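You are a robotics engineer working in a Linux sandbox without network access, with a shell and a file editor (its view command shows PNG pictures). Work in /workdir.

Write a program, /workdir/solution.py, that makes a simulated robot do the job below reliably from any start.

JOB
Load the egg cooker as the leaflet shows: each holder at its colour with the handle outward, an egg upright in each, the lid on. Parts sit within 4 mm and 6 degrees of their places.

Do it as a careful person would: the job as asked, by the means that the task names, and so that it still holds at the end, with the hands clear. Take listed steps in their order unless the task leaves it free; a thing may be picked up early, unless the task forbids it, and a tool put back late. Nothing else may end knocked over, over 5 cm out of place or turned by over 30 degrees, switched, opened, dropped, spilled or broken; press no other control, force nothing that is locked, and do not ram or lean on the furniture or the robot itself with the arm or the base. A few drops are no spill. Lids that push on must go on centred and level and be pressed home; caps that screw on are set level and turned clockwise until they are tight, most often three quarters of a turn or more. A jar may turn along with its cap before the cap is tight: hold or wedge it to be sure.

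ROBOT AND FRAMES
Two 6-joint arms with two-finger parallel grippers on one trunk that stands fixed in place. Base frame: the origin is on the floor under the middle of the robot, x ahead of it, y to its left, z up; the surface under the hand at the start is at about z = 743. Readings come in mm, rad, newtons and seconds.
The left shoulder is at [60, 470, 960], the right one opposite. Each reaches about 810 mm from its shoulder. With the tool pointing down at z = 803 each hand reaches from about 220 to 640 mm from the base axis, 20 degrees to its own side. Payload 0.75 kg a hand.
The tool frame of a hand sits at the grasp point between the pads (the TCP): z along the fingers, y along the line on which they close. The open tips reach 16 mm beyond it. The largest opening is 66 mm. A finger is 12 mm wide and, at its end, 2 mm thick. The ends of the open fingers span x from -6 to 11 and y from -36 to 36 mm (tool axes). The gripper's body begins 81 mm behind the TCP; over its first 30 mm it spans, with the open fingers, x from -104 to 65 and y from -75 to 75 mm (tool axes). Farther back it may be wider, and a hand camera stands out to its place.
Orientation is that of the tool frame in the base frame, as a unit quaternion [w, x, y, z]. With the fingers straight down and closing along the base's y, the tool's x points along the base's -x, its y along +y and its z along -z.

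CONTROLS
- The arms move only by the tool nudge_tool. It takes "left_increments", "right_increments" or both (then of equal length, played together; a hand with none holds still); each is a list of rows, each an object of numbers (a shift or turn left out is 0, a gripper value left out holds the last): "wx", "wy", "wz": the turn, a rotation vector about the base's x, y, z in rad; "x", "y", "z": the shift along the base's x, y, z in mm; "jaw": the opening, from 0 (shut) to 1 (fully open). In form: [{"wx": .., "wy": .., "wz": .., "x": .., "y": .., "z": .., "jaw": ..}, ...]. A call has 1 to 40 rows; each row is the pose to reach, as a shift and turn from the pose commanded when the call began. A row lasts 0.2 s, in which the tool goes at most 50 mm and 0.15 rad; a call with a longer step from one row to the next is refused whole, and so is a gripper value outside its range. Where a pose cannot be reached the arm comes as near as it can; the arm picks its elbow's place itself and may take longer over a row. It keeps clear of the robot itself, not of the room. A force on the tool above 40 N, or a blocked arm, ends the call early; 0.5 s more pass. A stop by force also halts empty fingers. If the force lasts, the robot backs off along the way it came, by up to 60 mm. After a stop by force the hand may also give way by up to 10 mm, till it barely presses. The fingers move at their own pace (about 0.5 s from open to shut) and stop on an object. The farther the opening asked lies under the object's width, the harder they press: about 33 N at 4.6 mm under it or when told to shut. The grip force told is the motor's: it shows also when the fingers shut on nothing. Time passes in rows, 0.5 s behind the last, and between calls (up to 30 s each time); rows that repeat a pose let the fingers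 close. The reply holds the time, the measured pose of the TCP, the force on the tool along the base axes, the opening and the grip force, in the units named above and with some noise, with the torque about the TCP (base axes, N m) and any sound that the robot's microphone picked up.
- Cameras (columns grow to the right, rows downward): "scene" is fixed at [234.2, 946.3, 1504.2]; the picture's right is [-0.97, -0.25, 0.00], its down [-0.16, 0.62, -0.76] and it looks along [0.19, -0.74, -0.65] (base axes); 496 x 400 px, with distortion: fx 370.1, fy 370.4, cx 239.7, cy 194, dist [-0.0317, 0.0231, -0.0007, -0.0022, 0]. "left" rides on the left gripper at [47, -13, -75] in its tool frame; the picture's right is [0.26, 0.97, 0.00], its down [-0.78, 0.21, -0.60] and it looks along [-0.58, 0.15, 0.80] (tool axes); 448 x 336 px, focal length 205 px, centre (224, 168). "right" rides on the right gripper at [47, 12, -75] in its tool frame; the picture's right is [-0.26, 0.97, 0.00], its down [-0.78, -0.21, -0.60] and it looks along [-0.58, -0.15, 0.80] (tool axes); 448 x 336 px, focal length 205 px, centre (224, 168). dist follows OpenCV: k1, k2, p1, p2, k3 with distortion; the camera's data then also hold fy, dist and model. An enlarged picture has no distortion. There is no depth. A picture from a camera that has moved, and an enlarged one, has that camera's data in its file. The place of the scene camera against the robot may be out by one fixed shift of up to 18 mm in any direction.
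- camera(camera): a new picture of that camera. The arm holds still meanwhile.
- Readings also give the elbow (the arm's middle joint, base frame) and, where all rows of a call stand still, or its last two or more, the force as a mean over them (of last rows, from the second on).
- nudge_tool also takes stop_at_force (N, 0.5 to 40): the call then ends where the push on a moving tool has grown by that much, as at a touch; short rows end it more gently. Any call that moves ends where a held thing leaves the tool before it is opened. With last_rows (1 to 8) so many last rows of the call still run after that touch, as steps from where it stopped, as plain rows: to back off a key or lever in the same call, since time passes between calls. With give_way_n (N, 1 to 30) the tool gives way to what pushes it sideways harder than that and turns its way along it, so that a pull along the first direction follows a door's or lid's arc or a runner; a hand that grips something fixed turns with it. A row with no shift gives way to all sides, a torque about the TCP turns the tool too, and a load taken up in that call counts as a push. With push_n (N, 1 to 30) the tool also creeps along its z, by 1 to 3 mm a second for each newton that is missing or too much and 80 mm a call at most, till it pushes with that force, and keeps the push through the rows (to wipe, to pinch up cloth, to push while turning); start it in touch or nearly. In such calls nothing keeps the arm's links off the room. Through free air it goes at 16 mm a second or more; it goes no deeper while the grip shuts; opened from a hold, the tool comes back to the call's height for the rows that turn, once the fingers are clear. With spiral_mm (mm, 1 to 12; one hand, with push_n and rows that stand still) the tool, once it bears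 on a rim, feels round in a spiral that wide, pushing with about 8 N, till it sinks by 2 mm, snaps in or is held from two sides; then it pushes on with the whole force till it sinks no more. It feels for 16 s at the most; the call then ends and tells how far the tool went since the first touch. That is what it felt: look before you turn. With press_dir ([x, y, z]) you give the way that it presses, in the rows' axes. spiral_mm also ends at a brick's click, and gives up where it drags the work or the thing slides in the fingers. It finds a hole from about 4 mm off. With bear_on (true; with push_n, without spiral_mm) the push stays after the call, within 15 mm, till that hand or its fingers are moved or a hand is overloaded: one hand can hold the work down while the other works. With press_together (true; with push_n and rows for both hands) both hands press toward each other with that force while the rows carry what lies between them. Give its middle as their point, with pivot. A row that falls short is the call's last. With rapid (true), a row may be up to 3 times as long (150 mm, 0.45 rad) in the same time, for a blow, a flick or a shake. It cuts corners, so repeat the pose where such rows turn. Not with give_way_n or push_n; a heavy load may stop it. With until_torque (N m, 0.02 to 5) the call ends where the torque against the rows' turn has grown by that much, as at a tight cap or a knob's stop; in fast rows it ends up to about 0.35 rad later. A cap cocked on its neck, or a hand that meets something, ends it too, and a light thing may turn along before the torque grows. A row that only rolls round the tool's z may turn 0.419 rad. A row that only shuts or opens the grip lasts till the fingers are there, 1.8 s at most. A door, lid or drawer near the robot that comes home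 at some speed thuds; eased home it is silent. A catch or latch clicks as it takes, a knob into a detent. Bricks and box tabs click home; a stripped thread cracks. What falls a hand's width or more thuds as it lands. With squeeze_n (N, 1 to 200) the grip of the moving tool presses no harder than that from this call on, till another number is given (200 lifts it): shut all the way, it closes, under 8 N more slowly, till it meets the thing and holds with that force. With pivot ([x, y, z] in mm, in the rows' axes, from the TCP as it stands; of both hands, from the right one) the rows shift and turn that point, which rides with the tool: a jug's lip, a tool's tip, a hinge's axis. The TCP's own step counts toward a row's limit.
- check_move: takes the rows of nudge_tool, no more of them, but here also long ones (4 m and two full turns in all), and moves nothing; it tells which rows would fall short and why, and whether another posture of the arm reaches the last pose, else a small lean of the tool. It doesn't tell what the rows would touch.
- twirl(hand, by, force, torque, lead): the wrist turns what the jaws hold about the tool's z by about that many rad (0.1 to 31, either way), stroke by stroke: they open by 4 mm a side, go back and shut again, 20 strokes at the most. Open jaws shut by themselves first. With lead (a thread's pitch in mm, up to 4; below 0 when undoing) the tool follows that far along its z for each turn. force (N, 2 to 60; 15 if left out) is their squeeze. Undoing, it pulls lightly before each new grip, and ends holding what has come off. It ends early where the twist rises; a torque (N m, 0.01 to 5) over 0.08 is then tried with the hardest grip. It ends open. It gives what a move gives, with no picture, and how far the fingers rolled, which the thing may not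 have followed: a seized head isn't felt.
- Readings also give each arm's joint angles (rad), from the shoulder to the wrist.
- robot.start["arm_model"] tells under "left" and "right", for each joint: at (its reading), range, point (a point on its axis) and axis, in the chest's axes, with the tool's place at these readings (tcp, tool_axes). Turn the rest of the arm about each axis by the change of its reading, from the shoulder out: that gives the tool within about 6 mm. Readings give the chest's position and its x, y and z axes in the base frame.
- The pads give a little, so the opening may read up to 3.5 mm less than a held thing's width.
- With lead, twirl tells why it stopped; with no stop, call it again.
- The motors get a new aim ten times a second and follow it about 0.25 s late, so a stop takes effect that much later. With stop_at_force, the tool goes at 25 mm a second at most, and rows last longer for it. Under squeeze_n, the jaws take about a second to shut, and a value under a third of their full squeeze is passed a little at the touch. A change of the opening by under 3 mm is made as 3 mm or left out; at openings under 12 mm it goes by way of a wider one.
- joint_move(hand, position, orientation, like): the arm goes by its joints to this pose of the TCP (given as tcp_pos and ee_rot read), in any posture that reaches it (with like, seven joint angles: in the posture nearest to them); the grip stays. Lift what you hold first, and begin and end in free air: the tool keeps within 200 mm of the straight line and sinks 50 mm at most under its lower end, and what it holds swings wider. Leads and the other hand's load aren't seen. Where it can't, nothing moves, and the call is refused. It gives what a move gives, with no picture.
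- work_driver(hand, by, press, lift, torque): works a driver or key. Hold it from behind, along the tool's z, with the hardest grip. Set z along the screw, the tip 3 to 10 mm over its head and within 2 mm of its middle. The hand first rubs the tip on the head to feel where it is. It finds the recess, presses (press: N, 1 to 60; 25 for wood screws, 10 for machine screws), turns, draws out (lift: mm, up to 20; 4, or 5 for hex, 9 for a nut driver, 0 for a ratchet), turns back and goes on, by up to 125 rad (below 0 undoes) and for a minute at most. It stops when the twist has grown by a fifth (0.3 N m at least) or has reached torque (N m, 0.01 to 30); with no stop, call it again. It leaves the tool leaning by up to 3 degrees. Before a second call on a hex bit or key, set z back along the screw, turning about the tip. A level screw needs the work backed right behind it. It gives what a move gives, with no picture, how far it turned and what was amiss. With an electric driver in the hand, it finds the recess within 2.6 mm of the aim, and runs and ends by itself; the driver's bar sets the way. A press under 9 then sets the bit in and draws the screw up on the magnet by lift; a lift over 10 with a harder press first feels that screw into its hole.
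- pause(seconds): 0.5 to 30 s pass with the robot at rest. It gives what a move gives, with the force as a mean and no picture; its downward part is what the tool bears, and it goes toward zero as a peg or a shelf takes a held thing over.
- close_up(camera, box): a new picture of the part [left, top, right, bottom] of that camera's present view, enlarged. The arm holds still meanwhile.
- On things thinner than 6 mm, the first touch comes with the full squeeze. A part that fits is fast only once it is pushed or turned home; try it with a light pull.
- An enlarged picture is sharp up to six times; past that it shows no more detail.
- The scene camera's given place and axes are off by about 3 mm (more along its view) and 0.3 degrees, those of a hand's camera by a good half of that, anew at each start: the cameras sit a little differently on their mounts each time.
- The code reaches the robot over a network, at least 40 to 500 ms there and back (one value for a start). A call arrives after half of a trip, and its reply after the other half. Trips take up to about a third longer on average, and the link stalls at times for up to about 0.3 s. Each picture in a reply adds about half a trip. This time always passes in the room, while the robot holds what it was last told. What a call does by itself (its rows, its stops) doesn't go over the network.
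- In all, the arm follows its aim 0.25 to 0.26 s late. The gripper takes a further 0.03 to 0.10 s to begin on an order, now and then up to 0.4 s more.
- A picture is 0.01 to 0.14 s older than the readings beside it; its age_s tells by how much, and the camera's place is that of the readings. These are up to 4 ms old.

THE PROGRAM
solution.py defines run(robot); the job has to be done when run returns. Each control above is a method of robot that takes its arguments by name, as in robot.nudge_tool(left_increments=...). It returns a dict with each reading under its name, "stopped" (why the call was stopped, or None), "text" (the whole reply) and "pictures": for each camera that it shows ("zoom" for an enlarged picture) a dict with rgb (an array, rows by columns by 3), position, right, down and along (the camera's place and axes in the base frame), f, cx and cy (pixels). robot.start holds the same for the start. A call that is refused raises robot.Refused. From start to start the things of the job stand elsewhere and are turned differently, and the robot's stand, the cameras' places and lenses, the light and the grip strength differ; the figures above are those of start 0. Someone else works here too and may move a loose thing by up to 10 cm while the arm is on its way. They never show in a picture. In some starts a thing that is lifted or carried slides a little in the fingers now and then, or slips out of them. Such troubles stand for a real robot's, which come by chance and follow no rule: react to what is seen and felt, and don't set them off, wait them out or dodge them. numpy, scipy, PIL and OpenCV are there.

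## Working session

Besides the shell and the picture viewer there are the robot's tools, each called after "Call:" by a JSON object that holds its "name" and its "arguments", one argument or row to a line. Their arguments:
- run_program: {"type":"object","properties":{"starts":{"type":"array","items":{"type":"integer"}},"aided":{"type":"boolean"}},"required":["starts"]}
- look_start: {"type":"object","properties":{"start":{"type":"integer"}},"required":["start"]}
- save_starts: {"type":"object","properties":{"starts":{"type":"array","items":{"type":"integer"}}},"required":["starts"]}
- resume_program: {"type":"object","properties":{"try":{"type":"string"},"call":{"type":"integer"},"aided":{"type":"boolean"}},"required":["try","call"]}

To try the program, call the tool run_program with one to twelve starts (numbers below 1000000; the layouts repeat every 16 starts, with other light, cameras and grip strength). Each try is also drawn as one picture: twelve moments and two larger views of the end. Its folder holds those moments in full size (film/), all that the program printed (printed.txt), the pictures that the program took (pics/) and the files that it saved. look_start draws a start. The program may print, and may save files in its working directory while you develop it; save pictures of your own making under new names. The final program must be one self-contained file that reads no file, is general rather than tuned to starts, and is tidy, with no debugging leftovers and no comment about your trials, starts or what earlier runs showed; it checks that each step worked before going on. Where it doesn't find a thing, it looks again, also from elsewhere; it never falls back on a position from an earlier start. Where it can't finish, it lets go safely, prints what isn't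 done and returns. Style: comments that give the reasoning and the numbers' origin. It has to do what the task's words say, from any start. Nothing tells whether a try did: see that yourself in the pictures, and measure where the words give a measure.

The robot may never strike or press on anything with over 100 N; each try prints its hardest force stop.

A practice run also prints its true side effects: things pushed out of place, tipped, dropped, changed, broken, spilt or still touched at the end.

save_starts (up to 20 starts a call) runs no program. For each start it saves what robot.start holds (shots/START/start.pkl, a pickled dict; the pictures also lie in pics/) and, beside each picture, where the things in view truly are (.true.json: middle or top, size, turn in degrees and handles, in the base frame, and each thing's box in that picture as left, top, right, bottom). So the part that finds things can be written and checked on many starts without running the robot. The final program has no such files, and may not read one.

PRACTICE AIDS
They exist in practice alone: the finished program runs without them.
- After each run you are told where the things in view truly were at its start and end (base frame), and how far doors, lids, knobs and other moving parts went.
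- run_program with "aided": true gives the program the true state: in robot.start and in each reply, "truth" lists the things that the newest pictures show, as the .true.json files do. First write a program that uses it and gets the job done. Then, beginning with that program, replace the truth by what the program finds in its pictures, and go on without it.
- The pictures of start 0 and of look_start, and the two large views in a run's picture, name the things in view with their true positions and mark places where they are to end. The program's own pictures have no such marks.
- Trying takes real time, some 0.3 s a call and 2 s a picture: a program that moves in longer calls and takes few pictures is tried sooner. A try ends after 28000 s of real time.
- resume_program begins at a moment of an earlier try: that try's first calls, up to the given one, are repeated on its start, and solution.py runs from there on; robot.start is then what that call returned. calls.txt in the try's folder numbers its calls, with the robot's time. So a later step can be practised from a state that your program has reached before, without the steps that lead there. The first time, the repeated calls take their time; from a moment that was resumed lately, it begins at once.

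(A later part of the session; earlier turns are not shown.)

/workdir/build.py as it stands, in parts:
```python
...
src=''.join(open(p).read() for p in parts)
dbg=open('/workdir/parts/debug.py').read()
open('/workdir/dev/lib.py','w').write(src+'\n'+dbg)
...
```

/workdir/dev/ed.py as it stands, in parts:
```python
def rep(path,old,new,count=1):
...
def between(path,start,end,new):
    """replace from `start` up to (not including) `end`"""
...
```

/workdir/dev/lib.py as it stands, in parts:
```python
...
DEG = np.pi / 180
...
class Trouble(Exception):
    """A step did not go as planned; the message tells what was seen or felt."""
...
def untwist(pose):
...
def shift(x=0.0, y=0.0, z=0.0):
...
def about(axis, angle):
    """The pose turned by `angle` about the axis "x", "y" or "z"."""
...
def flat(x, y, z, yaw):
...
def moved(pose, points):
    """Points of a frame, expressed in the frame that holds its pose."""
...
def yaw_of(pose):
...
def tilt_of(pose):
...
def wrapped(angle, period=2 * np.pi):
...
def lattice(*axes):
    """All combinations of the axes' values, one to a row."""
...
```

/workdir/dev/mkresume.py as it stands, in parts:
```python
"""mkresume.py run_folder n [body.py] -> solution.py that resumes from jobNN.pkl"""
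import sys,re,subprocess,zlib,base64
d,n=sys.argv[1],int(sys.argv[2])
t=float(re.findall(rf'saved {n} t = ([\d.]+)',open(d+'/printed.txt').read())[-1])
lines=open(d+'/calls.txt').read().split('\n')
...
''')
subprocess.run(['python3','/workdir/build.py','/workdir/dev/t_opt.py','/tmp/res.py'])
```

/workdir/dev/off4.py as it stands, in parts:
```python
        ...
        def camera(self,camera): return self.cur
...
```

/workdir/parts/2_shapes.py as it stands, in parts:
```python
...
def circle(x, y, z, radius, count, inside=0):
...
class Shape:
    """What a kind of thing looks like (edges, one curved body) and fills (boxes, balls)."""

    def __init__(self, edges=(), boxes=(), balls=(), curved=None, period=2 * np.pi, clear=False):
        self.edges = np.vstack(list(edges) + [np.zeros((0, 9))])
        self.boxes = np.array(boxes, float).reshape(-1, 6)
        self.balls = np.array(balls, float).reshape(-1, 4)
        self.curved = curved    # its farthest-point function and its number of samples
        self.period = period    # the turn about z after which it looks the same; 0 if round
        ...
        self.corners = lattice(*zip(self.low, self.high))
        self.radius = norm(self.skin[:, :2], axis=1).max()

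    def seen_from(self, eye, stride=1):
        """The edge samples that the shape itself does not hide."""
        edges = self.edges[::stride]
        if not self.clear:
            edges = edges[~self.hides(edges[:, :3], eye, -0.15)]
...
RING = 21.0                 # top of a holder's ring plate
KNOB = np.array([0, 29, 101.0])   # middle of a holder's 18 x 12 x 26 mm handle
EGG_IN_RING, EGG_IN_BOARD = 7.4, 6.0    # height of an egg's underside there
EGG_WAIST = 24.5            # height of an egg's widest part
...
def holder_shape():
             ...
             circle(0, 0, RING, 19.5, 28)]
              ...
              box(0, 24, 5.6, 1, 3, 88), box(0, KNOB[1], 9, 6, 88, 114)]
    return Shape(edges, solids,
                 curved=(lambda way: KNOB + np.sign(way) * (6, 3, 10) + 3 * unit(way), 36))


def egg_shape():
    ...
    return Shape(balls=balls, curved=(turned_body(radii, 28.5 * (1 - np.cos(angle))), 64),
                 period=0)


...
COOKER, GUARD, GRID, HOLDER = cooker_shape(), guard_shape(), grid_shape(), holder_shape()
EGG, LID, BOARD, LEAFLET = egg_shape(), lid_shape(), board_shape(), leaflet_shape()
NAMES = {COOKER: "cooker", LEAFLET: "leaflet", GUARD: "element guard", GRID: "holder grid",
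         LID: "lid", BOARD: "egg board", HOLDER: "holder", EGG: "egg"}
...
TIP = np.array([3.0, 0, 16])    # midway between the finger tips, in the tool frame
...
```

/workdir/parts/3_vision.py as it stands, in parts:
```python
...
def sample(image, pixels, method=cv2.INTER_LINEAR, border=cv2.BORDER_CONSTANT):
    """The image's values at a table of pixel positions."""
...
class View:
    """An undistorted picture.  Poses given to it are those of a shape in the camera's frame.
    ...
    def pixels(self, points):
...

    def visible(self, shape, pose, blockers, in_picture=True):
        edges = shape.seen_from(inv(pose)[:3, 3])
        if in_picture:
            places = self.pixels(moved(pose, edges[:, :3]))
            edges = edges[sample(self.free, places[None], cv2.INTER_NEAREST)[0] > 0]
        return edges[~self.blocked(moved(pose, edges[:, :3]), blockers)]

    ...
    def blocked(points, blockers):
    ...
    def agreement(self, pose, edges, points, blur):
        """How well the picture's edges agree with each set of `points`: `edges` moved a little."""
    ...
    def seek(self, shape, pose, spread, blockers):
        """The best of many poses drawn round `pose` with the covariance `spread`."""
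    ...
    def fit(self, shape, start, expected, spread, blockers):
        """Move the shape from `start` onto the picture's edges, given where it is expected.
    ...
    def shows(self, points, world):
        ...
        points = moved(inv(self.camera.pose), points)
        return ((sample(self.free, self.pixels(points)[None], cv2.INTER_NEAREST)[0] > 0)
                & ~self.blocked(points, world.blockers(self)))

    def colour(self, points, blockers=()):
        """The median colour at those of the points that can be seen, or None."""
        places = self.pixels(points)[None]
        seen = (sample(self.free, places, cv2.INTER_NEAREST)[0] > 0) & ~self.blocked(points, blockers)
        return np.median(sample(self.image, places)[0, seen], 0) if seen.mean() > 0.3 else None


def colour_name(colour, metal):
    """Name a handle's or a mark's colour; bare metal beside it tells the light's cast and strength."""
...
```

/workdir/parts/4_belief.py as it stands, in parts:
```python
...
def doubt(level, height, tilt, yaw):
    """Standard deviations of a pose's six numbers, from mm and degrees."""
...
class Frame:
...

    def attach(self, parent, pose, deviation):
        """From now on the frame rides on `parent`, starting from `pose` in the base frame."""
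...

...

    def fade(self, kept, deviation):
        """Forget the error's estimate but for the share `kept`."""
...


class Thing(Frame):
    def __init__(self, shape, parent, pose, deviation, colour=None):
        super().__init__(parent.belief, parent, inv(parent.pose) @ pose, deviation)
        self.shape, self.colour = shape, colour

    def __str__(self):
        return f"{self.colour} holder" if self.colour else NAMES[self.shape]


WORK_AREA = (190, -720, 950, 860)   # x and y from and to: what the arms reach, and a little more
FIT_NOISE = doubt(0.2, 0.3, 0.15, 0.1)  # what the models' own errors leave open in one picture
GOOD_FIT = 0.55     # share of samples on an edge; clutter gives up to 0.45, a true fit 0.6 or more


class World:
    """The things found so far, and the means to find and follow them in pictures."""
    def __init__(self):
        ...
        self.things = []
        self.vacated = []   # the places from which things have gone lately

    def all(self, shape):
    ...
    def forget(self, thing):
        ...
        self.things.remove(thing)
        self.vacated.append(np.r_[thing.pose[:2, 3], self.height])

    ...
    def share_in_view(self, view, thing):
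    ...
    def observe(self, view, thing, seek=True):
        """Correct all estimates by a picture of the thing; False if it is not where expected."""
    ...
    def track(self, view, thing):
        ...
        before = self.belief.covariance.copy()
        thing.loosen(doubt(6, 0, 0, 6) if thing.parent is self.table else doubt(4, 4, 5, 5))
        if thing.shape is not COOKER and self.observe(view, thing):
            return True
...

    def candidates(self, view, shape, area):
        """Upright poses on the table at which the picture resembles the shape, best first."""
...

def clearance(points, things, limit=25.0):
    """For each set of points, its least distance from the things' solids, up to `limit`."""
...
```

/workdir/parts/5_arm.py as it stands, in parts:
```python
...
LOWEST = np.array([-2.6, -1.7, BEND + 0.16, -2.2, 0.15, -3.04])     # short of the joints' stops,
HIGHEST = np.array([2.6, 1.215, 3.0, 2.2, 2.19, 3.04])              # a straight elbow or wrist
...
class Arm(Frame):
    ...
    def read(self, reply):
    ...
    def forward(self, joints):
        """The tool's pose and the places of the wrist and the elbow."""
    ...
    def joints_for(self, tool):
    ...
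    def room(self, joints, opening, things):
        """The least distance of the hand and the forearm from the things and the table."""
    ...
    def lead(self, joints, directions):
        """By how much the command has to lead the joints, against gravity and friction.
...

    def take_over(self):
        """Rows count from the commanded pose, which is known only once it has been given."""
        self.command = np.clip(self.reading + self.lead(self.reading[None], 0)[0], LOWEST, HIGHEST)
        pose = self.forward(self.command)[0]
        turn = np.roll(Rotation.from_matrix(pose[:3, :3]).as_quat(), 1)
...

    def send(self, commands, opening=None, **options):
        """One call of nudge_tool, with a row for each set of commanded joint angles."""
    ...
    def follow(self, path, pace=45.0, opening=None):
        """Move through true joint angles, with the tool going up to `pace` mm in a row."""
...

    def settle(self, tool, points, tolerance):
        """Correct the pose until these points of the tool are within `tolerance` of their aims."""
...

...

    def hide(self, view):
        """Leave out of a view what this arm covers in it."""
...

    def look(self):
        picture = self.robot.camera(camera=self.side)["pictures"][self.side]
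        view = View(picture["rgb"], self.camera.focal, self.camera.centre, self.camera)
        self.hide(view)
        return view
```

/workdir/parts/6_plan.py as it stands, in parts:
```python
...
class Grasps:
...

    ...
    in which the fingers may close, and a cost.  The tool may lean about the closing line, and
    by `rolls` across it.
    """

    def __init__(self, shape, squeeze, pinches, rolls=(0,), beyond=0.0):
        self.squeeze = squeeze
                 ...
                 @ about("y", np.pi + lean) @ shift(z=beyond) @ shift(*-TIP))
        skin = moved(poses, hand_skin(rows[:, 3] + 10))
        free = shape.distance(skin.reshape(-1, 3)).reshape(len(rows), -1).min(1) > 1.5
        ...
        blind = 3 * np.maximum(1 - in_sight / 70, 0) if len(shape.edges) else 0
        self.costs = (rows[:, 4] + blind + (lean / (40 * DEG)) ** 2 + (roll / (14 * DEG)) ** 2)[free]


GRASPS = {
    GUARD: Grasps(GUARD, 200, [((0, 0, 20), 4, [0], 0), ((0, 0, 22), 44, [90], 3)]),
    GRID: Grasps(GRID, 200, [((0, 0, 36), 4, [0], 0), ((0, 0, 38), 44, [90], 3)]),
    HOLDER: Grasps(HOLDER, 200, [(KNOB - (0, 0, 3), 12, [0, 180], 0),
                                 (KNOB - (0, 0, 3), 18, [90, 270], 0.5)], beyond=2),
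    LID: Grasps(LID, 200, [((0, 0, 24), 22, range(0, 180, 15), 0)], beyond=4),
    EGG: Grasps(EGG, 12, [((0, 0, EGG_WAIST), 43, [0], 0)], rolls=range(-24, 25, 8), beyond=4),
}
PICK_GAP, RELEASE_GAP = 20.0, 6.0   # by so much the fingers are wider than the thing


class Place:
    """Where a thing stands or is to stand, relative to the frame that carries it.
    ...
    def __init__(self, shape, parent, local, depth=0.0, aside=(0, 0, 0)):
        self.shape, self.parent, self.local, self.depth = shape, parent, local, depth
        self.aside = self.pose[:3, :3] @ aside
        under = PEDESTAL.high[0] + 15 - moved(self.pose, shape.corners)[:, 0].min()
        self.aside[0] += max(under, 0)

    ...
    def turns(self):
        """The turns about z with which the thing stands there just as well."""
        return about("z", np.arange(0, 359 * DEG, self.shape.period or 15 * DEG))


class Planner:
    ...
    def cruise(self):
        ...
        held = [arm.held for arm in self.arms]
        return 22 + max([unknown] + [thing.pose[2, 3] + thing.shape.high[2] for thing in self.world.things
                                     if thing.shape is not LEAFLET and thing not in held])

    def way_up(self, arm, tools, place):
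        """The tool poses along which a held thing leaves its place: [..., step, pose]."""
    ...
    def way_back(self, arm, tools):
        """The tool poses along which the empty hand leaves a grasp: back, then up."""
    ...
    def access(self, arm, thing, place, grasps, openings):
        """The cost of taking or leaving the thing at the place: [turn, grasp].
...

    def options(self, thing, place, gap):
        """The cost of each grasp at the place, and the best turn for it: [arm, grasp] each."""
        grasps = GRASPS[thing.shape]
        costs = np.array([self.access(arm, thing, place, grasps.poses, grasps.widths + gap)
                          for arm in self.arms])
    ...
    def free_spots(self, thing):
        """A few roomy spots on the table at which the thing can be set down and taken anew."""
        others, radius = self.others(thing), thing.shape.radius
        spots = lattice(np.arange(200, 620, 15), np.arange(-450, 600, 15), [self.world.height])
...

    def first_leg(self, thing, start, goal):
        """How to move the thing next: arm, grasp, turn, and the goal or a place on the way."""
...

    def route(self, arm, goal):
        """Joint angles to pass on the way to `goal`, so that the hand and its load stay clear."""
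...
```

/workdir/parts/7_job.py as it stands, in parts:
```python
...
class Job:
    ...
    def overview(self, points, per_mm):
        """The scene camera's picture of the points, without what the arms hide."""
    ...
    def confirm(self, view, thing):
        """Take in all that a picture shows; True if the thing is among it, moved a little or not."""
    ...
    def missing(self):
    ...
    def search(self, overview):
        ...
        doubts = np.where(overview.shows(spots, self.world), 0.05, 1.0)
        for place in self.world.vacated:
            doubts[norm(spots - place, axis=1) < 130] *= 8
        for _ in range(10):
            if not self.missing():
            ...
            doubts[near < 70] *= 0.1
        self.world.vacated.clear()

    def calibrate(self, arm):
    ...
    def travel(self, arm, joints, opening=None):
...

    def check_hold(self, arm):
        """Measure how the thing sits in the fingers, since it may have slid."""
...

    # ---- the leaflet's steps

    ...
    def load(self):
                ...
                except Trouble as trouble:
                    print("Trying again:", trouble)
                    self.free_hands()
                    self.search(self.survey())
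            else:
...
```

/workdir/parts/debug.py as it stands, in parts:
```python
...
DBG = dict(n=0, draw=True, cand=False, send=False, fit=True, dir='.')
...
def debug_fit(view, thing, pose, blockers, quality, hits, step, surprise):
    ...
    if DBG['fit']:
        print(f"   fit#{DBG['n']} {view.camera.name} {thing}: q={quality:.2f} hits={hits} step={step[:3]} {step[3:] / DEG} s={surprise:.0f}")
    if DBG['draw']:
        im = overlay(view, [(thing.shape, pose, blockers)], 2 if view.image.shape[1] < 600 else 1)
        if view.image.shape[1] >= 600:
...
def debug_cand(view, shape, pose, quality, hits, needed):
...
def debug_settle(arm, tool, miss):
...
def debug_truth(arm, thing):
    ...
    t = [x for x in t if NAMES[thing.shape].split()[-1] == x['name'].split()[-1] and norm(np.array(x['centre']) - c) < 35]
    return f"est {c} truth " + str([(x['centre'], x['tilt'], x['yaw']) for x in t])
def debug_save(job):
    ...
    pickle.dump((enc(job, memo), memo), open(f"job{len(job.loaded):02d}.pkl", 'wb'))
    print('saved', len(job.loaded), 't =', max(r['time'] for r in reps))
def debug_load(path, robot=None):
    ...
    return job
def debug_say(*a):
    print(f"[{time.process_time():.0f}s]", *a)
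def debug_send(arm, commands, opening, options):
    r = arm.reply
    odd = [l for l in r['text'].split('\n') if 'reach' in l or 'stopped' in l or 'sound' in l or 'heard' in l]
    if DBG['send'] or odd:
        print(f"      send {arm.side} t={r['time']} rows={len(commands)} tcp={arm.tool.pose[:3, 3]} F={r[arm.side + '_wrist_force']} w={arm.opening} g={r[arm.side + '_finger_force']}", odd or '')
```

```bash
cd /workdir && cp -r parts /tmp/parts_bak1 && cat > /tmp/e.py <<'E'
import sys; sys.path.insert(0,'/workdir/dev')
from ed import *
# shapes
rep('2_shapes.py','''    def __init__(self, edges=(), boxes=(), balls=(), curved=None, period=2 * np.pi, clear=False):
''','''    def __init__(self, edges=(), boxes=(), balls=(), curved=None, period=2 * np.pi, clear=False,
                 toppled=()):
''')
rep('2_shapes.py','''        self.radius = norm(self.skin[:, :2], axis=1).max()
''','''        self.radius = norm(self.skin[:, :2], axis=1).max()
        self.rests = [np.eye(4)]    # its poses on a table: upright, then those after a fall
        for turn in toppled:
            skin = moved(turn, self.skin)
            self.rests.append(shift(*-skin[:, :2].mean(0), -skin[:, 2].min()) @ turn)
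''')
rep('2_shapes.py','EGG_IN_RING, EGG_IN_BOARD = 7.4, 6.0','EGG_IN_RING, EGG_IN_BOARD = 5.5, 6.0')
rep('2_shapes.py','''    return Shape(edges, solids,
                 curved=''','''    falls = [about("y", 100 * DEG), about("y", -100 * DEG), about("x", 117 * DEG),
             about("x", -84 * DEG)]     # on a plate's edge and the handle
    return Shape(edges, solids, toppled=falls,
                 curved=''')
rep('2_shapes.py','''                 period=0)''','''                 period=0, toppled=[about("y", 98 * DEG)])''')
# belief
between('4_belief.py','    def attach(self','    def fade(','''    def attach(self, parent, pose):
        """From now on the frame rides on `parent`, starting from `pose` in the base frame."""
        self.parent, self.base = parent, inv(parent.pose) @ pose
        self.fade(0, np.zeros(6))

    def loosen(self, deviation, axes=None):
        """Add doubt, along and about its own axes or those of another pose in the base frame."""
        axes = np.eye(4) if axes is None else inv(self.pose) @ axes
        turn, lever = axes[:3, :3], np.cross(axes[:3, 3], axes[:3, :3].T).T
        factor = np.block([[turn, lever], [0 * turn, turn]]) * deviation
        self.belief.covariance[np.ix_(self.slot, self.slot)] += factor @ factor.T

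''')
between('4_belief.py','class Thing(Frame)','    def __str__','''class Thing(Frame):
    def __init__(self, shape, parent, pose, colour):
        super().__init__(parent.belief, parent, inv(parent.pose) @ pose, np.zeros(6))
        self.shape, self.colour = shape, colour

    @property
    def middle(self):
        return moved(self.pose, self.shape.corners).mean(0)

    def surroundings(self, margin):
        """The corners of a box round the thing."""
        corners = moved(self.pose, self.shape.corners)
        return corners + margin * np.sign(corners - self.middle)

''')
rep('4_belief.py','''        self.vacated = []   # the places from which things have gone lately
''','''        self.vacated = {}   # shape: the place from which such a thing has last gone
''')
rep('4_belief.py','self.vacated.append(np.r_[thing.pose[:2, 3], self.height])','self.vacated[thing.shape] = np.r_[thing.middle[:2], self.height]')
rep('4_belief.py','''        thing.loosen(doubt(6, 0, 0, 6) if thing.parent is self.table else doubt(4, 4, 5, 5))
''','''        thing.loosen(doubt(6, 0, 0, 6) if thing.parent is self.table else doubt(4, 4, 5, 5),
                     shift(*thing.middle))
''')
between('4_belief.py','    def candidates(self','def clearance(','''    def candidates(self, view, shape, rest, area):
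        """Places and turns on the table at which the picture resembles the shape, best first."""
        back, skin = inv(view.camera.pose), moved(rest, shape.skin)
        radius = norm(skin[:, :2], axis=1).max()
        period = shape.period if rest is shape.rests[0] else 2 * np.pi
        step = 4 if radius < 60 else 6
        yaws = np.arange(0, period or 1e-3, 1.5 * step / radius)
        if shape is LEAFLET:    # it is there to be read, so it faces the robot more or less
            yaws = yaws[np.sin(yaws) < -0.6]
        side = 24 * step    # within a patch this wide the shape shows the same edges
        offsets = lattice(*[np.arange(0, side, step) - side / 2] * 2, [0])
        found = []
        for x, y in lattice(np.arange(area[0], area[2], side), np.arange(area[1], area[3], side)):
            middle = np.array([x + side / 2, y + side / 2, self.height])
            places = middle + offsets
            usable = view.is_free(moved(back, places + (0, 0, min(skin[:, 2].max(), 30))))
            for thing in self.things:
                if {thing.shape, shape} != {EGG, BOARD}:
                    local = moved(inv(thing.pose), places + (0, 0, 10))
                    usable &= ((local < thing.shape.low) | (local > thing.shape.high)).any(1)
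            if not usable.any():
                continue
            places, slides = places[usable], np.float32(offsets[usable] @ back[:3, :3].T)
            for yaw in yaws:
                pose = back @ flat(*middle, yaw) @ rest
                edges = shape.seen_from(inv(pose)[:3, 3], 1 + len(shape.edges) // 100)
                points = np.repeat(slides[:, None], len(edges), 1)
                points += np.float32(moved(pose, edges[:, :3]))
                blur = 0.55 * step * view.focal / max(pose[2, 3], 100)
                scores = view.agreement(pose, edges, points, blur)
                found += [(scores[k], *places[k], yaw)
                          for k in np.argsort(-scores)[:2 if period else 60]]
        chosen = []
        for _, x, y, z, yaw in sorted(found, reverse=True)[:3000]:
            if all(np.hypot(x - a, y - b) > 2.5 * step
                   or abs(wrapped(yaw - c, period or 1)) * radius > 5 * step for a, b, c in chosen):
                chosen.append((x, y, yaw))
                yield back @ flat(x, y, z, yaw) @ rest

    def discover(self, view, shape, wanted, area):
        """Add up to `wanted` things of this shape that are on the table and not yet known.

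        Toppled ones are looked for as well once such a thing has gone from where it was.
        """
        fits, blockers = [], self.blockers(view)
        for rest in shape.rests[:None if shape in self.vacated else 1]:
            spread = np.diag((doubt(8, 4, 0.3, 8) if rest is shape.rests[0] else doubt(7, 7, 6, 6)) ** 2)
            for pose in itertools.islice(self.candidates(view, shape, rest, area), 8 + 8 * wanted):
                start = view.seek(shape, pose, spread / 6, blockers)
                pose, _, quality, hits = view.fit(shape, start, pose, spread, blockers)
                fits.append((quality * hits, pose, spread, rest))
        for _, pose, spread, rest in sorted(fits, key=lambda fit: -fit[0]):
            # Those taken meanwhile may hide parts of this one, so it is judged anew.
            pose, _, quality, hits = view.fit(shape, pose, pose, spread / 9, self.blockers(view))
            needed = 0.3 * len(shape.seen_from(inv(pose)[:3, 3]))
            debug_cand(view, shape, pose, quality, hits, needed)  # DEBUG
            if quality >= GOOD_FIT and hits >= needed and self.admit(view, shape, rest, pose):
                wanted -= 1
                if not wanted:
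                    break

    def admit(self, view, shape, rest, pose):
        """Make a thing of a fit if its colour is right and its place is free."""
        blockers, colour, height = self.blockers(view), None, self.height
        found, upright = view.camera.pose @ pose @ inv(rest), rest is shape.rests[0]
        if shape is HOLDER:
            colour = colour_name(
                view.colour(moved(pose, KNOB + lattice((-3, 3), (-2, 2), (-6, 0, 6))), blockers),
                view.colour(moved(pose, circle(0, 0, RING, 23, 12)[:, :3]), blockers))
            if colour is None or colour in [thing.colour for thing in self.things]:
                return False
        if shape is EGG:
            shell = view.colour(moved(pose, lattice((-8, 0, 8), (-8, 0, 8), (26, 38))), blockers)
            if shell is None or shell[0] < 80 or shell[0] < 1.15 * shell[2]:   # brown and lit
                return False
            if any((np.abs((inv(board.pose) @ found)[:2, 3]) < BOARD.high[:2]).all()
                   for board in self.all(BOARD)):
                height += EGG_IN_BOARD if upright else 2 * EGG_IN_BOARD
        eye = view.camera.pose[:3, 3]   # slide it along the line of sight onto what it stands on
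        place = eye + (found[:3, 3] - eye) * (height - eye[2]) / (found[2, 3] - eye[2])
        standing = flat(*place, yaw_of(found)) @ rest
        others = [thing for thing in self.things if {thing.shape, shape} != {EGG, BOARD}]
        middle = moved(standing, shape.corners).mean(0)
        if (clearance(moved(standing, shape.skin)[None], others)[0] < -4
                or any(norm(thing.middle - middle) < 30 for thing in others)):
            return False
        thing = Thing(shape, self.table, standing, colour)
        thing.loosen(doubt(30, 0.3, 0.1, 10) if upright else doubt(30, 2, 6, 10), shift(*middle))
        if not self.observe(view, thing, seek=False):
            return False
        self.things.append(thing)
        debug_say("found", thing, thing.middle, round(tilt_of(thing.pose) / DEG))  # DEBUG
        return True


''')
# vision
rep('3_vision.py','''    def visible(self, shape, pose, blockers, in_picture=True):
        edges = shape.seen_from(inv(pose)[:3, 3])
        if in_picture:
            places = self.pixels(moved(pose, edges[:, :3]))
            edges = edges[sample(self.free, places[None], cv2.INTER_NEAREST)[0] > 0]
''','''    def is_free(self, points):
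        return sample(self.free, self.pixels(points)[None], cv2.INTER_NEAREST)[0] > 0

    def visible(self, shape, pose, blockers, in_picture=True):
        edges = shape.seen_from(inv(pose)[:3, 3])
        if in_picture:
            edges = edges[self.is_free(moved(pose, edges[:, :3]))]
''')
rep('3_vision.py','''        return ((sample(self.free, self.pixels(points)[None], cv2.INTER_NEAREST)[0] > 0)
                & ~self.blocked(points, world.blockers(self)))
''','''        return self.is_free(points) & ~self.blocked(points, world.blockers(self))
''')
rep('3_vision.py','''        places = self.pixels(points)[None]
        seen = (sample(self.free, places, cv2.INTER_NEAREST)[0] > 0) & ~self.blocked(points, blockers)
        return np.median(sample(self.image, places)[0, seen], 0) if seen.mean() > 0.3 else None
''','''        seen = self.is_free(points) & ~self.blocked(points, blockers)
        if seen.mean() < 0.3:
            return None
        return np.median(sample(self.image, self.pixels(points[seen])[None])[0], 0)
''')
# arm
between('5_arm.py','    def take_over(self)','        pose = self.forward(self.command)','''    def at_ease(self):
        """The command that holds the arm where it is without straining against anything."""
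        return np.clip(self.reading + self.lead(self.reading[None], 0)[0], LOWEST, HIGHEST)

    def take_over(self):
        """Rows count from the commanded pose, which is known only once it has been given."""
        self.command = self.at_ease()
''')
between('5_arm.py','    def settle(self','    def hide(self','''    def settle(self, tool, points, tolerance, keen=(0, 0, 0)):
        """Correct the pose until these points of the tool are within `tolerance` of their aims.

        Height counts half, and a miss along the direction `keen` threefold.
        """
        goal, extra = self.joints_for(tool), 0
        for attempt in range(14):
            miss = moved(tool, points) - moved(self.tool.pose, points)
            miss = np.maximum(norm(miss * (1, 1, 0.5), axis=1), 3 * np.abs(miss @ keen))
            debug_settle(self, tool, miss)  # DEBUG
            if miss.max() < tolerance * max(1, attempt / 7):    # friction scatters by about 0.6 mm
                break
            before = goal - self.joints
            self.follow([goal + extra], 10)
            after = goal - self.joints      # a joint that sticks is urged on
            extra = np.where(before * after > 0, extra + np.clip(0.6 * after, -0.003, 0.003), 0)

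    def press(self, tool, depth):
        """Aim below a pose, by the joints that a force from below would load.

        Aiming straight down would bend the wrist on as well and drag the thing by about 2 mm.
        """
        joints = self.joints_for(tool)
        slopes = (self.forward(joints + 1e-4 * np.eye(6))[0] - self.forward(joints)[0])[:, 2, 3] / 1e-4
        self.follow([joints - depth * slopes / (slopes @ slopes)], 3)

    def grip(self, opening, **options):
        """Work the fingers.  They shake the arm, which would creep if it were under strain."""
        self.send(self.at_ease()[None])
        self.send(np.tile(self.command, (3, 1)), opening, **options)

''')
rep('5_arm.py','''    def look(self):
        picture = self.robot.camera(camera=self.side)["pictures"][self.side]
        view = View(picture["rgb"], self.camera.focal, self.camera.centre, self.camera)
''','''    def look(self):
        picture = self.robot.camera(camera=self.side)["pictures"][self.side]
        view = View(picture["rgb"], self.camera.focal, self.camera.centre, self.camera)
''')
# plan
between('6_plan.py','    def __init__(self, shape, squeeze','        skin = moved(poses','''    def __init__(self, shape, squeeze, pinches, rolls=(0,), beyond=(0,)):
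        self.squeeze = squeeze
        leans = np.arange(-78, 79, 6 if len(rolls) > 1 else 4.875)
        rows = np.vstack([[(*tips, width, cost, *rest) for rest in lattice(azimuths, leans, rolls, beyond)]
                          for tips, width, azimuths, cost in pinches])
        azimuth, lean, roll = rows[:, 5:8].T * DEG
        poses = (shift(*rows[:, :3].T) @ about("z", azimuth) @ about("x", roll)
                 @ about("y", np.pi + lean) @ shift(z=rows[:, 8]) @ shift(*-TIP))
''')
rep('6_plan.py','''    by `rolls` across it.''','''    by `rolls` across it, and the tips may reach `beyond` that place: the farther, the safer.''')
rep('6_plan.py','''        self.costs = (rows[:, 4] + blind + (lean / (40 * DEG)) ** 2 + (roll / (14 * DEG)) ** 2)[free]''',
'''        self.costs = (rows[:, 4] + blind + (lean / (40 * DEG)) ** 2 + (roll / (14 * DEG)) ** 2
                      + 0.4 * (max(beyond) - rows[:, 8]))[free]''')
rep('6_plan.py','beyond=2)','beyond=[2])')
rep('6_plan.py','0)], beyond=4),','0)], beyond=[4]),')
rep('6_plan.py','rolls=range(-24, 25, 8), beyond=4)','range(-21, 22, 7), beyond=[1, 5])')
between('6_plan.py','    def first_leg(self','    def route(self','''    def stops(self, thing):
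        """Places on the table for the thing: upright, and lying too if it lies now."""
        rests = thing.shape.rests
        lying = max(rests, key=lambda rest: rest[2, :3] @ thing.pose[2, :3])
        for spot in self.free_spots(thing):
            for yaw in np.arange(0, 360, 30) * DEG:
                if yaw < (thing.shape.period or 1e-3):
                    yield Place(thing.shape, self.world.table, flat(*spot[:2], 0, yaw))
                if lying is not rests[0]:
                    yield Place(thing.shape, self.world.table, flat(*spot[:2], 0, yaw) @ lying)

    def first_leg(self, thing, start, goal):
        """How to move the thing next: arm, grasp, turn, and the goal or a place on the way."""
        taking, turns = self.options(thing, start, start.gap)
        places, leaving = [goal], self.options(thing, goal, goal.gap)[0][None]
        costs = taking + leaving
        for stop in self.stops(thing):
            if costs.min() < taking.min() + leaving[0].min() + REGRASP + 1:
                break
            places.append(stop)
            leaving = np.vstack([leaving, self.options(thing, stop, stop.gap)[0][None]])
            onward = np.r_[0, np.full(len(places) - 1, np.inf)][:, None, None]
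            for _ in range(3):  # the cost from each stop on, by way of up to three in all
                onward[1:] = REGRASP + (leaving[1:] + (leaving + onward).min(0)).min((1, 2), keepdims=True)
            costs = taking + leaving + onward
        if not np.isfinite(costs.min()):
            debug_say("no way", taking.min(1), leaving[0].min(1))  # DEBUG
            raise Trouble(f"there is no way to bring the {thing} to its place")
        target, arm, grasp = np.unravel_index(costs.argmin(), costs.shape)
        debug_say("plan", thing, "take", taking.min(1), "leave", leaving[0].min(1), "->", self.arms[arm].side, round(costs.min(), 1), places[target].pose[:3, 3] if target else "goal", "tilt", round(180 - tilt_of(GRASPS[thing.shape].poses[grasp]) / DEG), "w", GRASPS[thing.shape].widths[grasp], "up in tool", GRASPS[thing.shape].poses[grasp][2, :3] / DEG)  # DEBUG
        return self.arms[arm], grasp, start.turns()[turns[arm, grasp]], places[target]

''')
rep('6_plan.py','''PICK_GAP, RELEASE_GAP = 20.0, 6.0   # by so much the fingers are wider than the thing
''','''WIDE_GAP, NARROW_GAP = 22.0, 6.0    # how much wider than a thing the fingers are: on the table, elsewhere
REGRASP = 2.5   # what setting a thing down and taking it anew costs in itself
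''')
rep('6_plan.py','''        self.aside = self.pose[:3, :3] @ aside
''','''        self.gap = NARROW_GAP if isinstance(parent, Thing) else WIDE_GAP
        self.aside = parent.pose[:3, :3] @ aside
''')
rep('6_plan.py','''    def options(self, thing, place, gap):''','''    def options(self, thing, place):''')
rep('6_plan.py','grasps.widths + gap)','grasps.widths + place.gap)')
rep('6_plan.py','self.options(thing, start, start.gap)','self.options(thing, start)')
rep('6_plan.py','self.options(thing, goal, goal.gap)','self.options(thing, goal)')
rep('6_plan.py','self.options(thing, stop, stop.gap)','self.options(thing, stop)')
rep('6_plan.py','thing.pose[2, 3] + thing.shape.high[2] for thing in self.world.things','thing.surroundings(0)[:, 2].max() for thing in self.world.things')
rep('6_plan.py','others, radius = self.others(thing), thing.shape.radius','others, radius = self.others(thing), norm(thing.shape.high - thing.shape.low) / 2')
# job
rep('7_job.py','''        for place in self.world.vacated:
            doubts[norm(spots - place, axis=1) < 130] *= 8
''','''        for shape in self.world.vacated.keys() & self.missing():
            doubts[norm(spots - self.world.vacated[shape], axis=1) < 130] *= 8
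''')
rep('7_job.py','''        self.world.vacated.clear()
''','')
between('7_job.py','    def check_hold(self','    # ---- the leaflet','''    def check_hold(self, arm, thorough=False):
        """Measure how the thing sits in the fingers, since it may have slid."""
        thing = arm.held
        thing.loosen(np.r_[0.5, 0.05, 0.5, 0.3 * DEG, 0.7 * DEG, 0.3 * DEG], arm.tool.pose @ shift(*TIP))
        seen = self.confirm(arm.look(), thing)
        if thorough or not seen:
            seen |= self.confirm(self.overview(thing.surroundings(12), 2), thing)
        debug_say("in hand", seen, arm.opening, untwist(self.hold @ thing.local) / doubt(1, 1, 1, 1), debug_truth(arm, thing) if thorough else "")  # DEBUG
        return seen

    def pick(self, arm, thing, start, grasp, turn):
        grasps = GRASPS[thing.shape]
        hold, width = turn @ grasps.poses[grasp], grasps.widths[grasp]
        self.hold = hold  # DEBUG

        def way():
            return self.planner.way_back(arm, thing.pose @ hold)
        self.travel(arm, arm.joints_for(way()[-1]), width + start.gap)
        for steps in ([3, 2], [1], []):
            view = arm.look()
            if self.world.share_in_view(view, thing) > 0.4 and not self.confirm(view, thing):
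                self.world.forget(thing)
                raise Trouble(f"the {thing} is no longer where it was")
            if steps:
                arm.follow(arm.joints_for(way()[steps]), 20)
        arm.settle(way()[1], TIP[None], start.gap / 6)
        arm.follow(arm.joints_for(way()[:1]), 8)
        # A finger that meets a standing egg 1 mm early rolls it by over 2 degrees.
        arm.settle(way()[0], TIP[None], 1.2, way()[0][:3, 1] * (thing.shape is EGG))
        debug_say("at grasp", untwist(inv(way()[0]) @ arm.tool.pose) / doubt(1, 1, 1, 1))  # DEBUG
        arm.grip(0, squeeze_n=grasps.squeeze)
        debug_say("closed", arm.opening, untwist(inv(way()[0]) @ arm.tool.pose) / doubt(1, 1, 1, 1), debug_truth(arm, thing) if thing.shape is EGG else "")  # DEBUG
        if not max(width - 5, width / 2) < arm.opening < width + 3:
            raise Trouble(f"the fingers shut to {arm.opening} mm instead of on the {thing}")
        tips = arm.tool.pose @ shift(*TIP)      # the fingers have centred the thing between them
        off_centre = (inv(tips) @ way()[0] @ shift(*TIP))[1, 3]
        thing.attach(arm.tool, shift(*-off_centre * tips[:3, 1]) @ thing.pose)
        thing.loosen(np.r_[1, 0.3, 1, np.full(3, 1.5 * DEG)], tips)
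        arm.held = thing
        arm.follow(arm.joints_for(self.planner.way_up(arm, arm.tool.pose, start)[1:]), 12)
        if not self.check_hold(arm):
            raise Trouble(f"the {thing} is not seen in the hand")

    def put(self, arm, place):
        thing = arm.held
        costs = self.planner.access(arm, thing, place, inv(thing.local)[None], arm.opening + place.gap)[:, 0]
        debug_say("put costs", costs.min())  # DEBUG
        if not np.isfinite(costs.min()):
            raise Trouble(f"the {thing} does not fit its place as it is held")
        turn = place.turns()[costs.argmin()]

        def tool(rise=0.0):
            return shift(z=rise) @ place.pose @ turn @ inv(thing.local)

        def height():
            return thing.pose[2, 3] - place.pose[2, 3]

        def lower(rise, pace):
            heights = np.linspace(height(), rise, 2 + int(abs(height() - rise) / 10))[1:]
            arm.follow(arm.joints_for(tool(heights)), pace)
            debug_say("down", rise, place.error(thing), arm.reply[arm.side + "_wrist_force"])  # DEBUG

        def steady(rise):
            arm.settle(tool(rise), moved(thing.local, thing.shape.corners[::2]), 1.2)
            debug_say("hover", place.error(thing))  # DEBUG

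        self.travel(arm, arm.joints_for(self.planner.way_up(arm, tool(), place)[-1]))
        self.check_hold(arm, thorough=thing.shape is EGG)
        arm.follow(arm.joints_for(self.planner.way_up(arm, tool(), place)[:0:-1]), 12)
        for _ in range(4):
            self.check_hold(arm, thorough=thing.shape is EGG and not place.depth)
            steady(place.depth + 6)
            if place.depth > 15:
                lower(place.depth - 12, 5)
                self.check_hold(arm)
                if height() > place.depth - 6 or norm(place.error(thing)[3:5]) > 3:
                    lower(place.depth + 8, 8)
                    continue
                lower(6, 8)
            steady(4)
            lower(0, 3)
            for depth in (2.5, 4.5, 7):    # until the thing stays behind the command
                arm.press(tool(), depth)
                debug_say("press", depth, place.error(thing), arm.reply[arm.side + "_wrist_force"])  # DEBUG
                if height() > 2.2 - depth:
                    break
            if height() < 4:
                break
            lower(place.depth + 8, 8)
        else:
            raise Trouble(f"the {thing} does not go down into its place")
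        debug_say("before release", debug_truth(arm, thing) if thing.shape is EGG else "")  # DEBUG
        self.let_go(arm, place.parent)
        way = self.planner.way_back(arm, arm.tool.pose)
        arm.follow(arm.joints_for(way[1:3]), 10)
        seen = self.confirm(arm.look(), thing)
        arm.follow(arm.joints_for(way[3:]), 20)
        debug_say("left", seen, place.error(thing), debug_truth(arm, thing))  # DEBUG
        if not seen:
            self.world.forget(thing)
            raise Trouble(f"the {thing} did not stay where it was put")

    def let_go(self, arm, support):
        """Open the fingers as wide as there is room for."""
        thing, arm.held = arm.held, None
        thing.attach(support, thing.pose)
        thing.loosen(doubt(1.5, 1.5, 2, 2), shift(*thing.middle))
        gaps = np.linspace(NARROW_GAP, WIDE_GAP + 2, 7)
        joints = arm.joints_for(self.planner.way_back(arm, arm.tool.pose)[:3])
        roomy = [arm.room(joints, arm.opening + gap, self.planner.others(thing)).min() > 3 for gap in gaps]
        arm.grip(arm.opening + max(gaps[roomy], default=NARROW_GAP))

    def place_of(self, thing, goal):
        """The thing's present place, with the depth from which it has to be lifted straight."""
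        if thing.parent is goal.parent:
            return Place(thing.shape, thing.parent, thing.local, goal.depth)
        raised = thing.shape is EGG and thing.pose[2, 3] > self.world.height + EGG_IN_BOARD / 2
        return Place(thing.shape, thing.parent, thing.local, 10 * raised)

    def bring(self, thing, goal):
        for _ in range(6):
            start = self.place_of(thing, goal)
            arm, grasp, turn, target = self.planner.first_leg(thing, start, goal)
            self.pick(arm, thing, start, grasp, turn)
            self.put(arm, target)
            if target is goal:
                return
        raise Trouble(f"the {thing} gets no nearer to its place")

''')
rep('6_plan.py','''        return about("z", np.arange(0, 359 * DEG, self.shape.period or 15 * DEG))
''','''        return about("z", np.arange(0, 359 * DEG, self.shape.period or 10 * DEG))

    def error(self, thing):
        """How far the thing's middle is from its place there, in mm, and its turn in degrees."""
        middle = shift(z=self.shape.high[2] / 2)
        pose = inv(self.pose @ middle) @ thing.pose @ middle
        yaw = wrapped(yaw_of(pose), self.shape.period) if self.shape.period else 0
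        return untwist(pose @ about("z", yaw - yaw_of(pose))) / doubt(1, 1, 1, 1)
''')
# debug
rep('debug.py','''def debug_say(*a):
    print(f"[{time.process_time():.0f}s]", *a)
''','''def log(*a):
    if DBG.get('screen'): print(*a)
    else:
        with open('log.txt', 'a') as f: print(*a, file=f)
def debug_say(*a):
    log(f"[{DBG.get('t', 0):.0f}]", *a)
''')
rep('debug.py','''        print(f"   fit#''','''        log(f"   fit#''')
rep('debug.py','''    if DBG['draw']:
''','''    if thing.shape is EGG and DBG.get('eggs'):
        pickle.dump(dict(image=view.image.astype(np.float16), free=view.free, focal=view.focal, centre=view.centre, cam=view.camera.pose, name=view.camera.name, pose=pose,
                         prior=thing.pose, held=type(thing.parent.parent).__name__ == 'Arm', blockers=[(NAMES[s], p) for s, p in blockers]), open(f"egg{DBG['n']:03d}.pkl", 'wb'))
    if DBG['draw']:
''')
rep('debug.py','''    print('saved',''','''    log('saved',''')
rep('debug.py','''    r = arm.reply
''','''    r = arm.reply; DBG['t'] = r['time']
''')
rep('debug.py','''        print(f"      send''','''        log(f"      send''')
rep('debug.py','''return f"est {c} truth "''','''return f"est {c} tilt {tilt_of(thing.pose) / DEG:.1f} truth "''')
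rep('7_job.py','''                    print("Trying again:", trouble)
''','''                    print("Trying again:", trouble)
                    debug_say("TROUBLE", trouble)  # DEBUG
''')
rep('/workdir/dev/mkresume.py',"open(d+'/printed.txt').read()","open(d+('/log.txt' if os.path.exists(d+'/log.txt') else '/printed.txt')).read()")
rep('/workdir/dev/mkresume.py',"import sys,","import os,sys,")
E
python3 /tmp/e.py && cat > /tmp/body.py <<'E'
def body(job):
    job.world.vacated={}
    DBG['eggs']=True
    job.load()
E
python3 dev/mkresume.py runs/016_start1 8 /tmp/body.py
```

```text
1696 lines
411 700.7 s nudge_tool
412 702.5 s nudge_tool
413 702.6 s camera
414 703.1 s camera
```

Call:
{"name": "resume_program", "arguments": {
  "try": "016_start1",
  "call": 412,
  "aided": true
}}

```text
start 1: the program ran to its end; ended at 1547 s after 506 calls; force stops 0; side effects: none; picture: runs/020_start1/film.png
truly, at the start (base frame, mm): element guard middle [301.0, 368.0, 748.0], turned 134.0 degrees; holder grid middle [568.0, 422.0, 757.0], turned 104.0 degrees; red egg holder middle [676.0, -178.0, 788.0], turned 98.0 degrees; brown egg middle [593.0, -279.0, 765.0], turned -79.0 degrees; yellow egg holder middle [412.0, -63.0, 788.0], turned 84.0 degrees; brown egg middle [605.0, -344.0, 765.0], turned -79.0 degrees; green egg holder middle [527.0, -121.0, 788.0], turned 105.0 degrees; brown egg middle [657.0, -266.0, 765.0], turned -79.0 degrees; blue egg holder middle [461.0, -259.0, 788.0], turned -79.0 degrees; brown egg middle [599.0, -434.0, 759.0], turned -138.0 degrees; white egg holder middle [600.0, -62.0, 788.0], turned -101.0 degrees; brown egg middle [722.0, -253.0, 765.0], turned -79.0 degrees; black egg holder middle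 [327.0, -150.0, 788.0], turned 52.0 degrees; brown egg middle [735.0, -318.0, 765.0], turned -79.0 degrees; cooker lid middle [314.0, 619.0, 747.0], turned -9.0 degrees
truly, at the end (base frame, mm): element guard middle [483.0, 123.0, 778.0], turned -77.0 degrees; holder grid middle [484.0, 122.0, 799.0], turned -77.0 degrees; red egg holder middle [427.0, 181.0, 830.0], turned 102.0 degrees; brown egg middle [506.0, 201.0, 807.0], turned -20.0 degrees; yellow egg holder middle [442.0, 112.0, 830.0], turned 103.0 degrees; brown egg middle [522.0, 131.0, 807.0], turned -67.0 degrees; green egg holder middle [457.0, 45.0, 830.0], turned 102.0 degrees; brown egg middle [462.0, 46.0, 807.0], turned 136.0 degrees; blue egg holder middle [511.0, 201.0, 830.0], turned -78.0 degrees; brown egg middle [537.0, 63.0, 807.0], turned -27.0 degrees; white egg holder middle [526.0, 131.0, 830.0], turned -77.0 degrees; brown egg middle [431.0, 182.0, 807.0], turned -150.0 degrees; black egg holder middle [542.0, 64.0, 830.0], turned -77.0 degrees; brown egg middle [446.0, 113.0, 807.0], turned 108.0 degrees; cooker lid middle [483.0, 123.0, 851.0], turned -76.0 degrees
```

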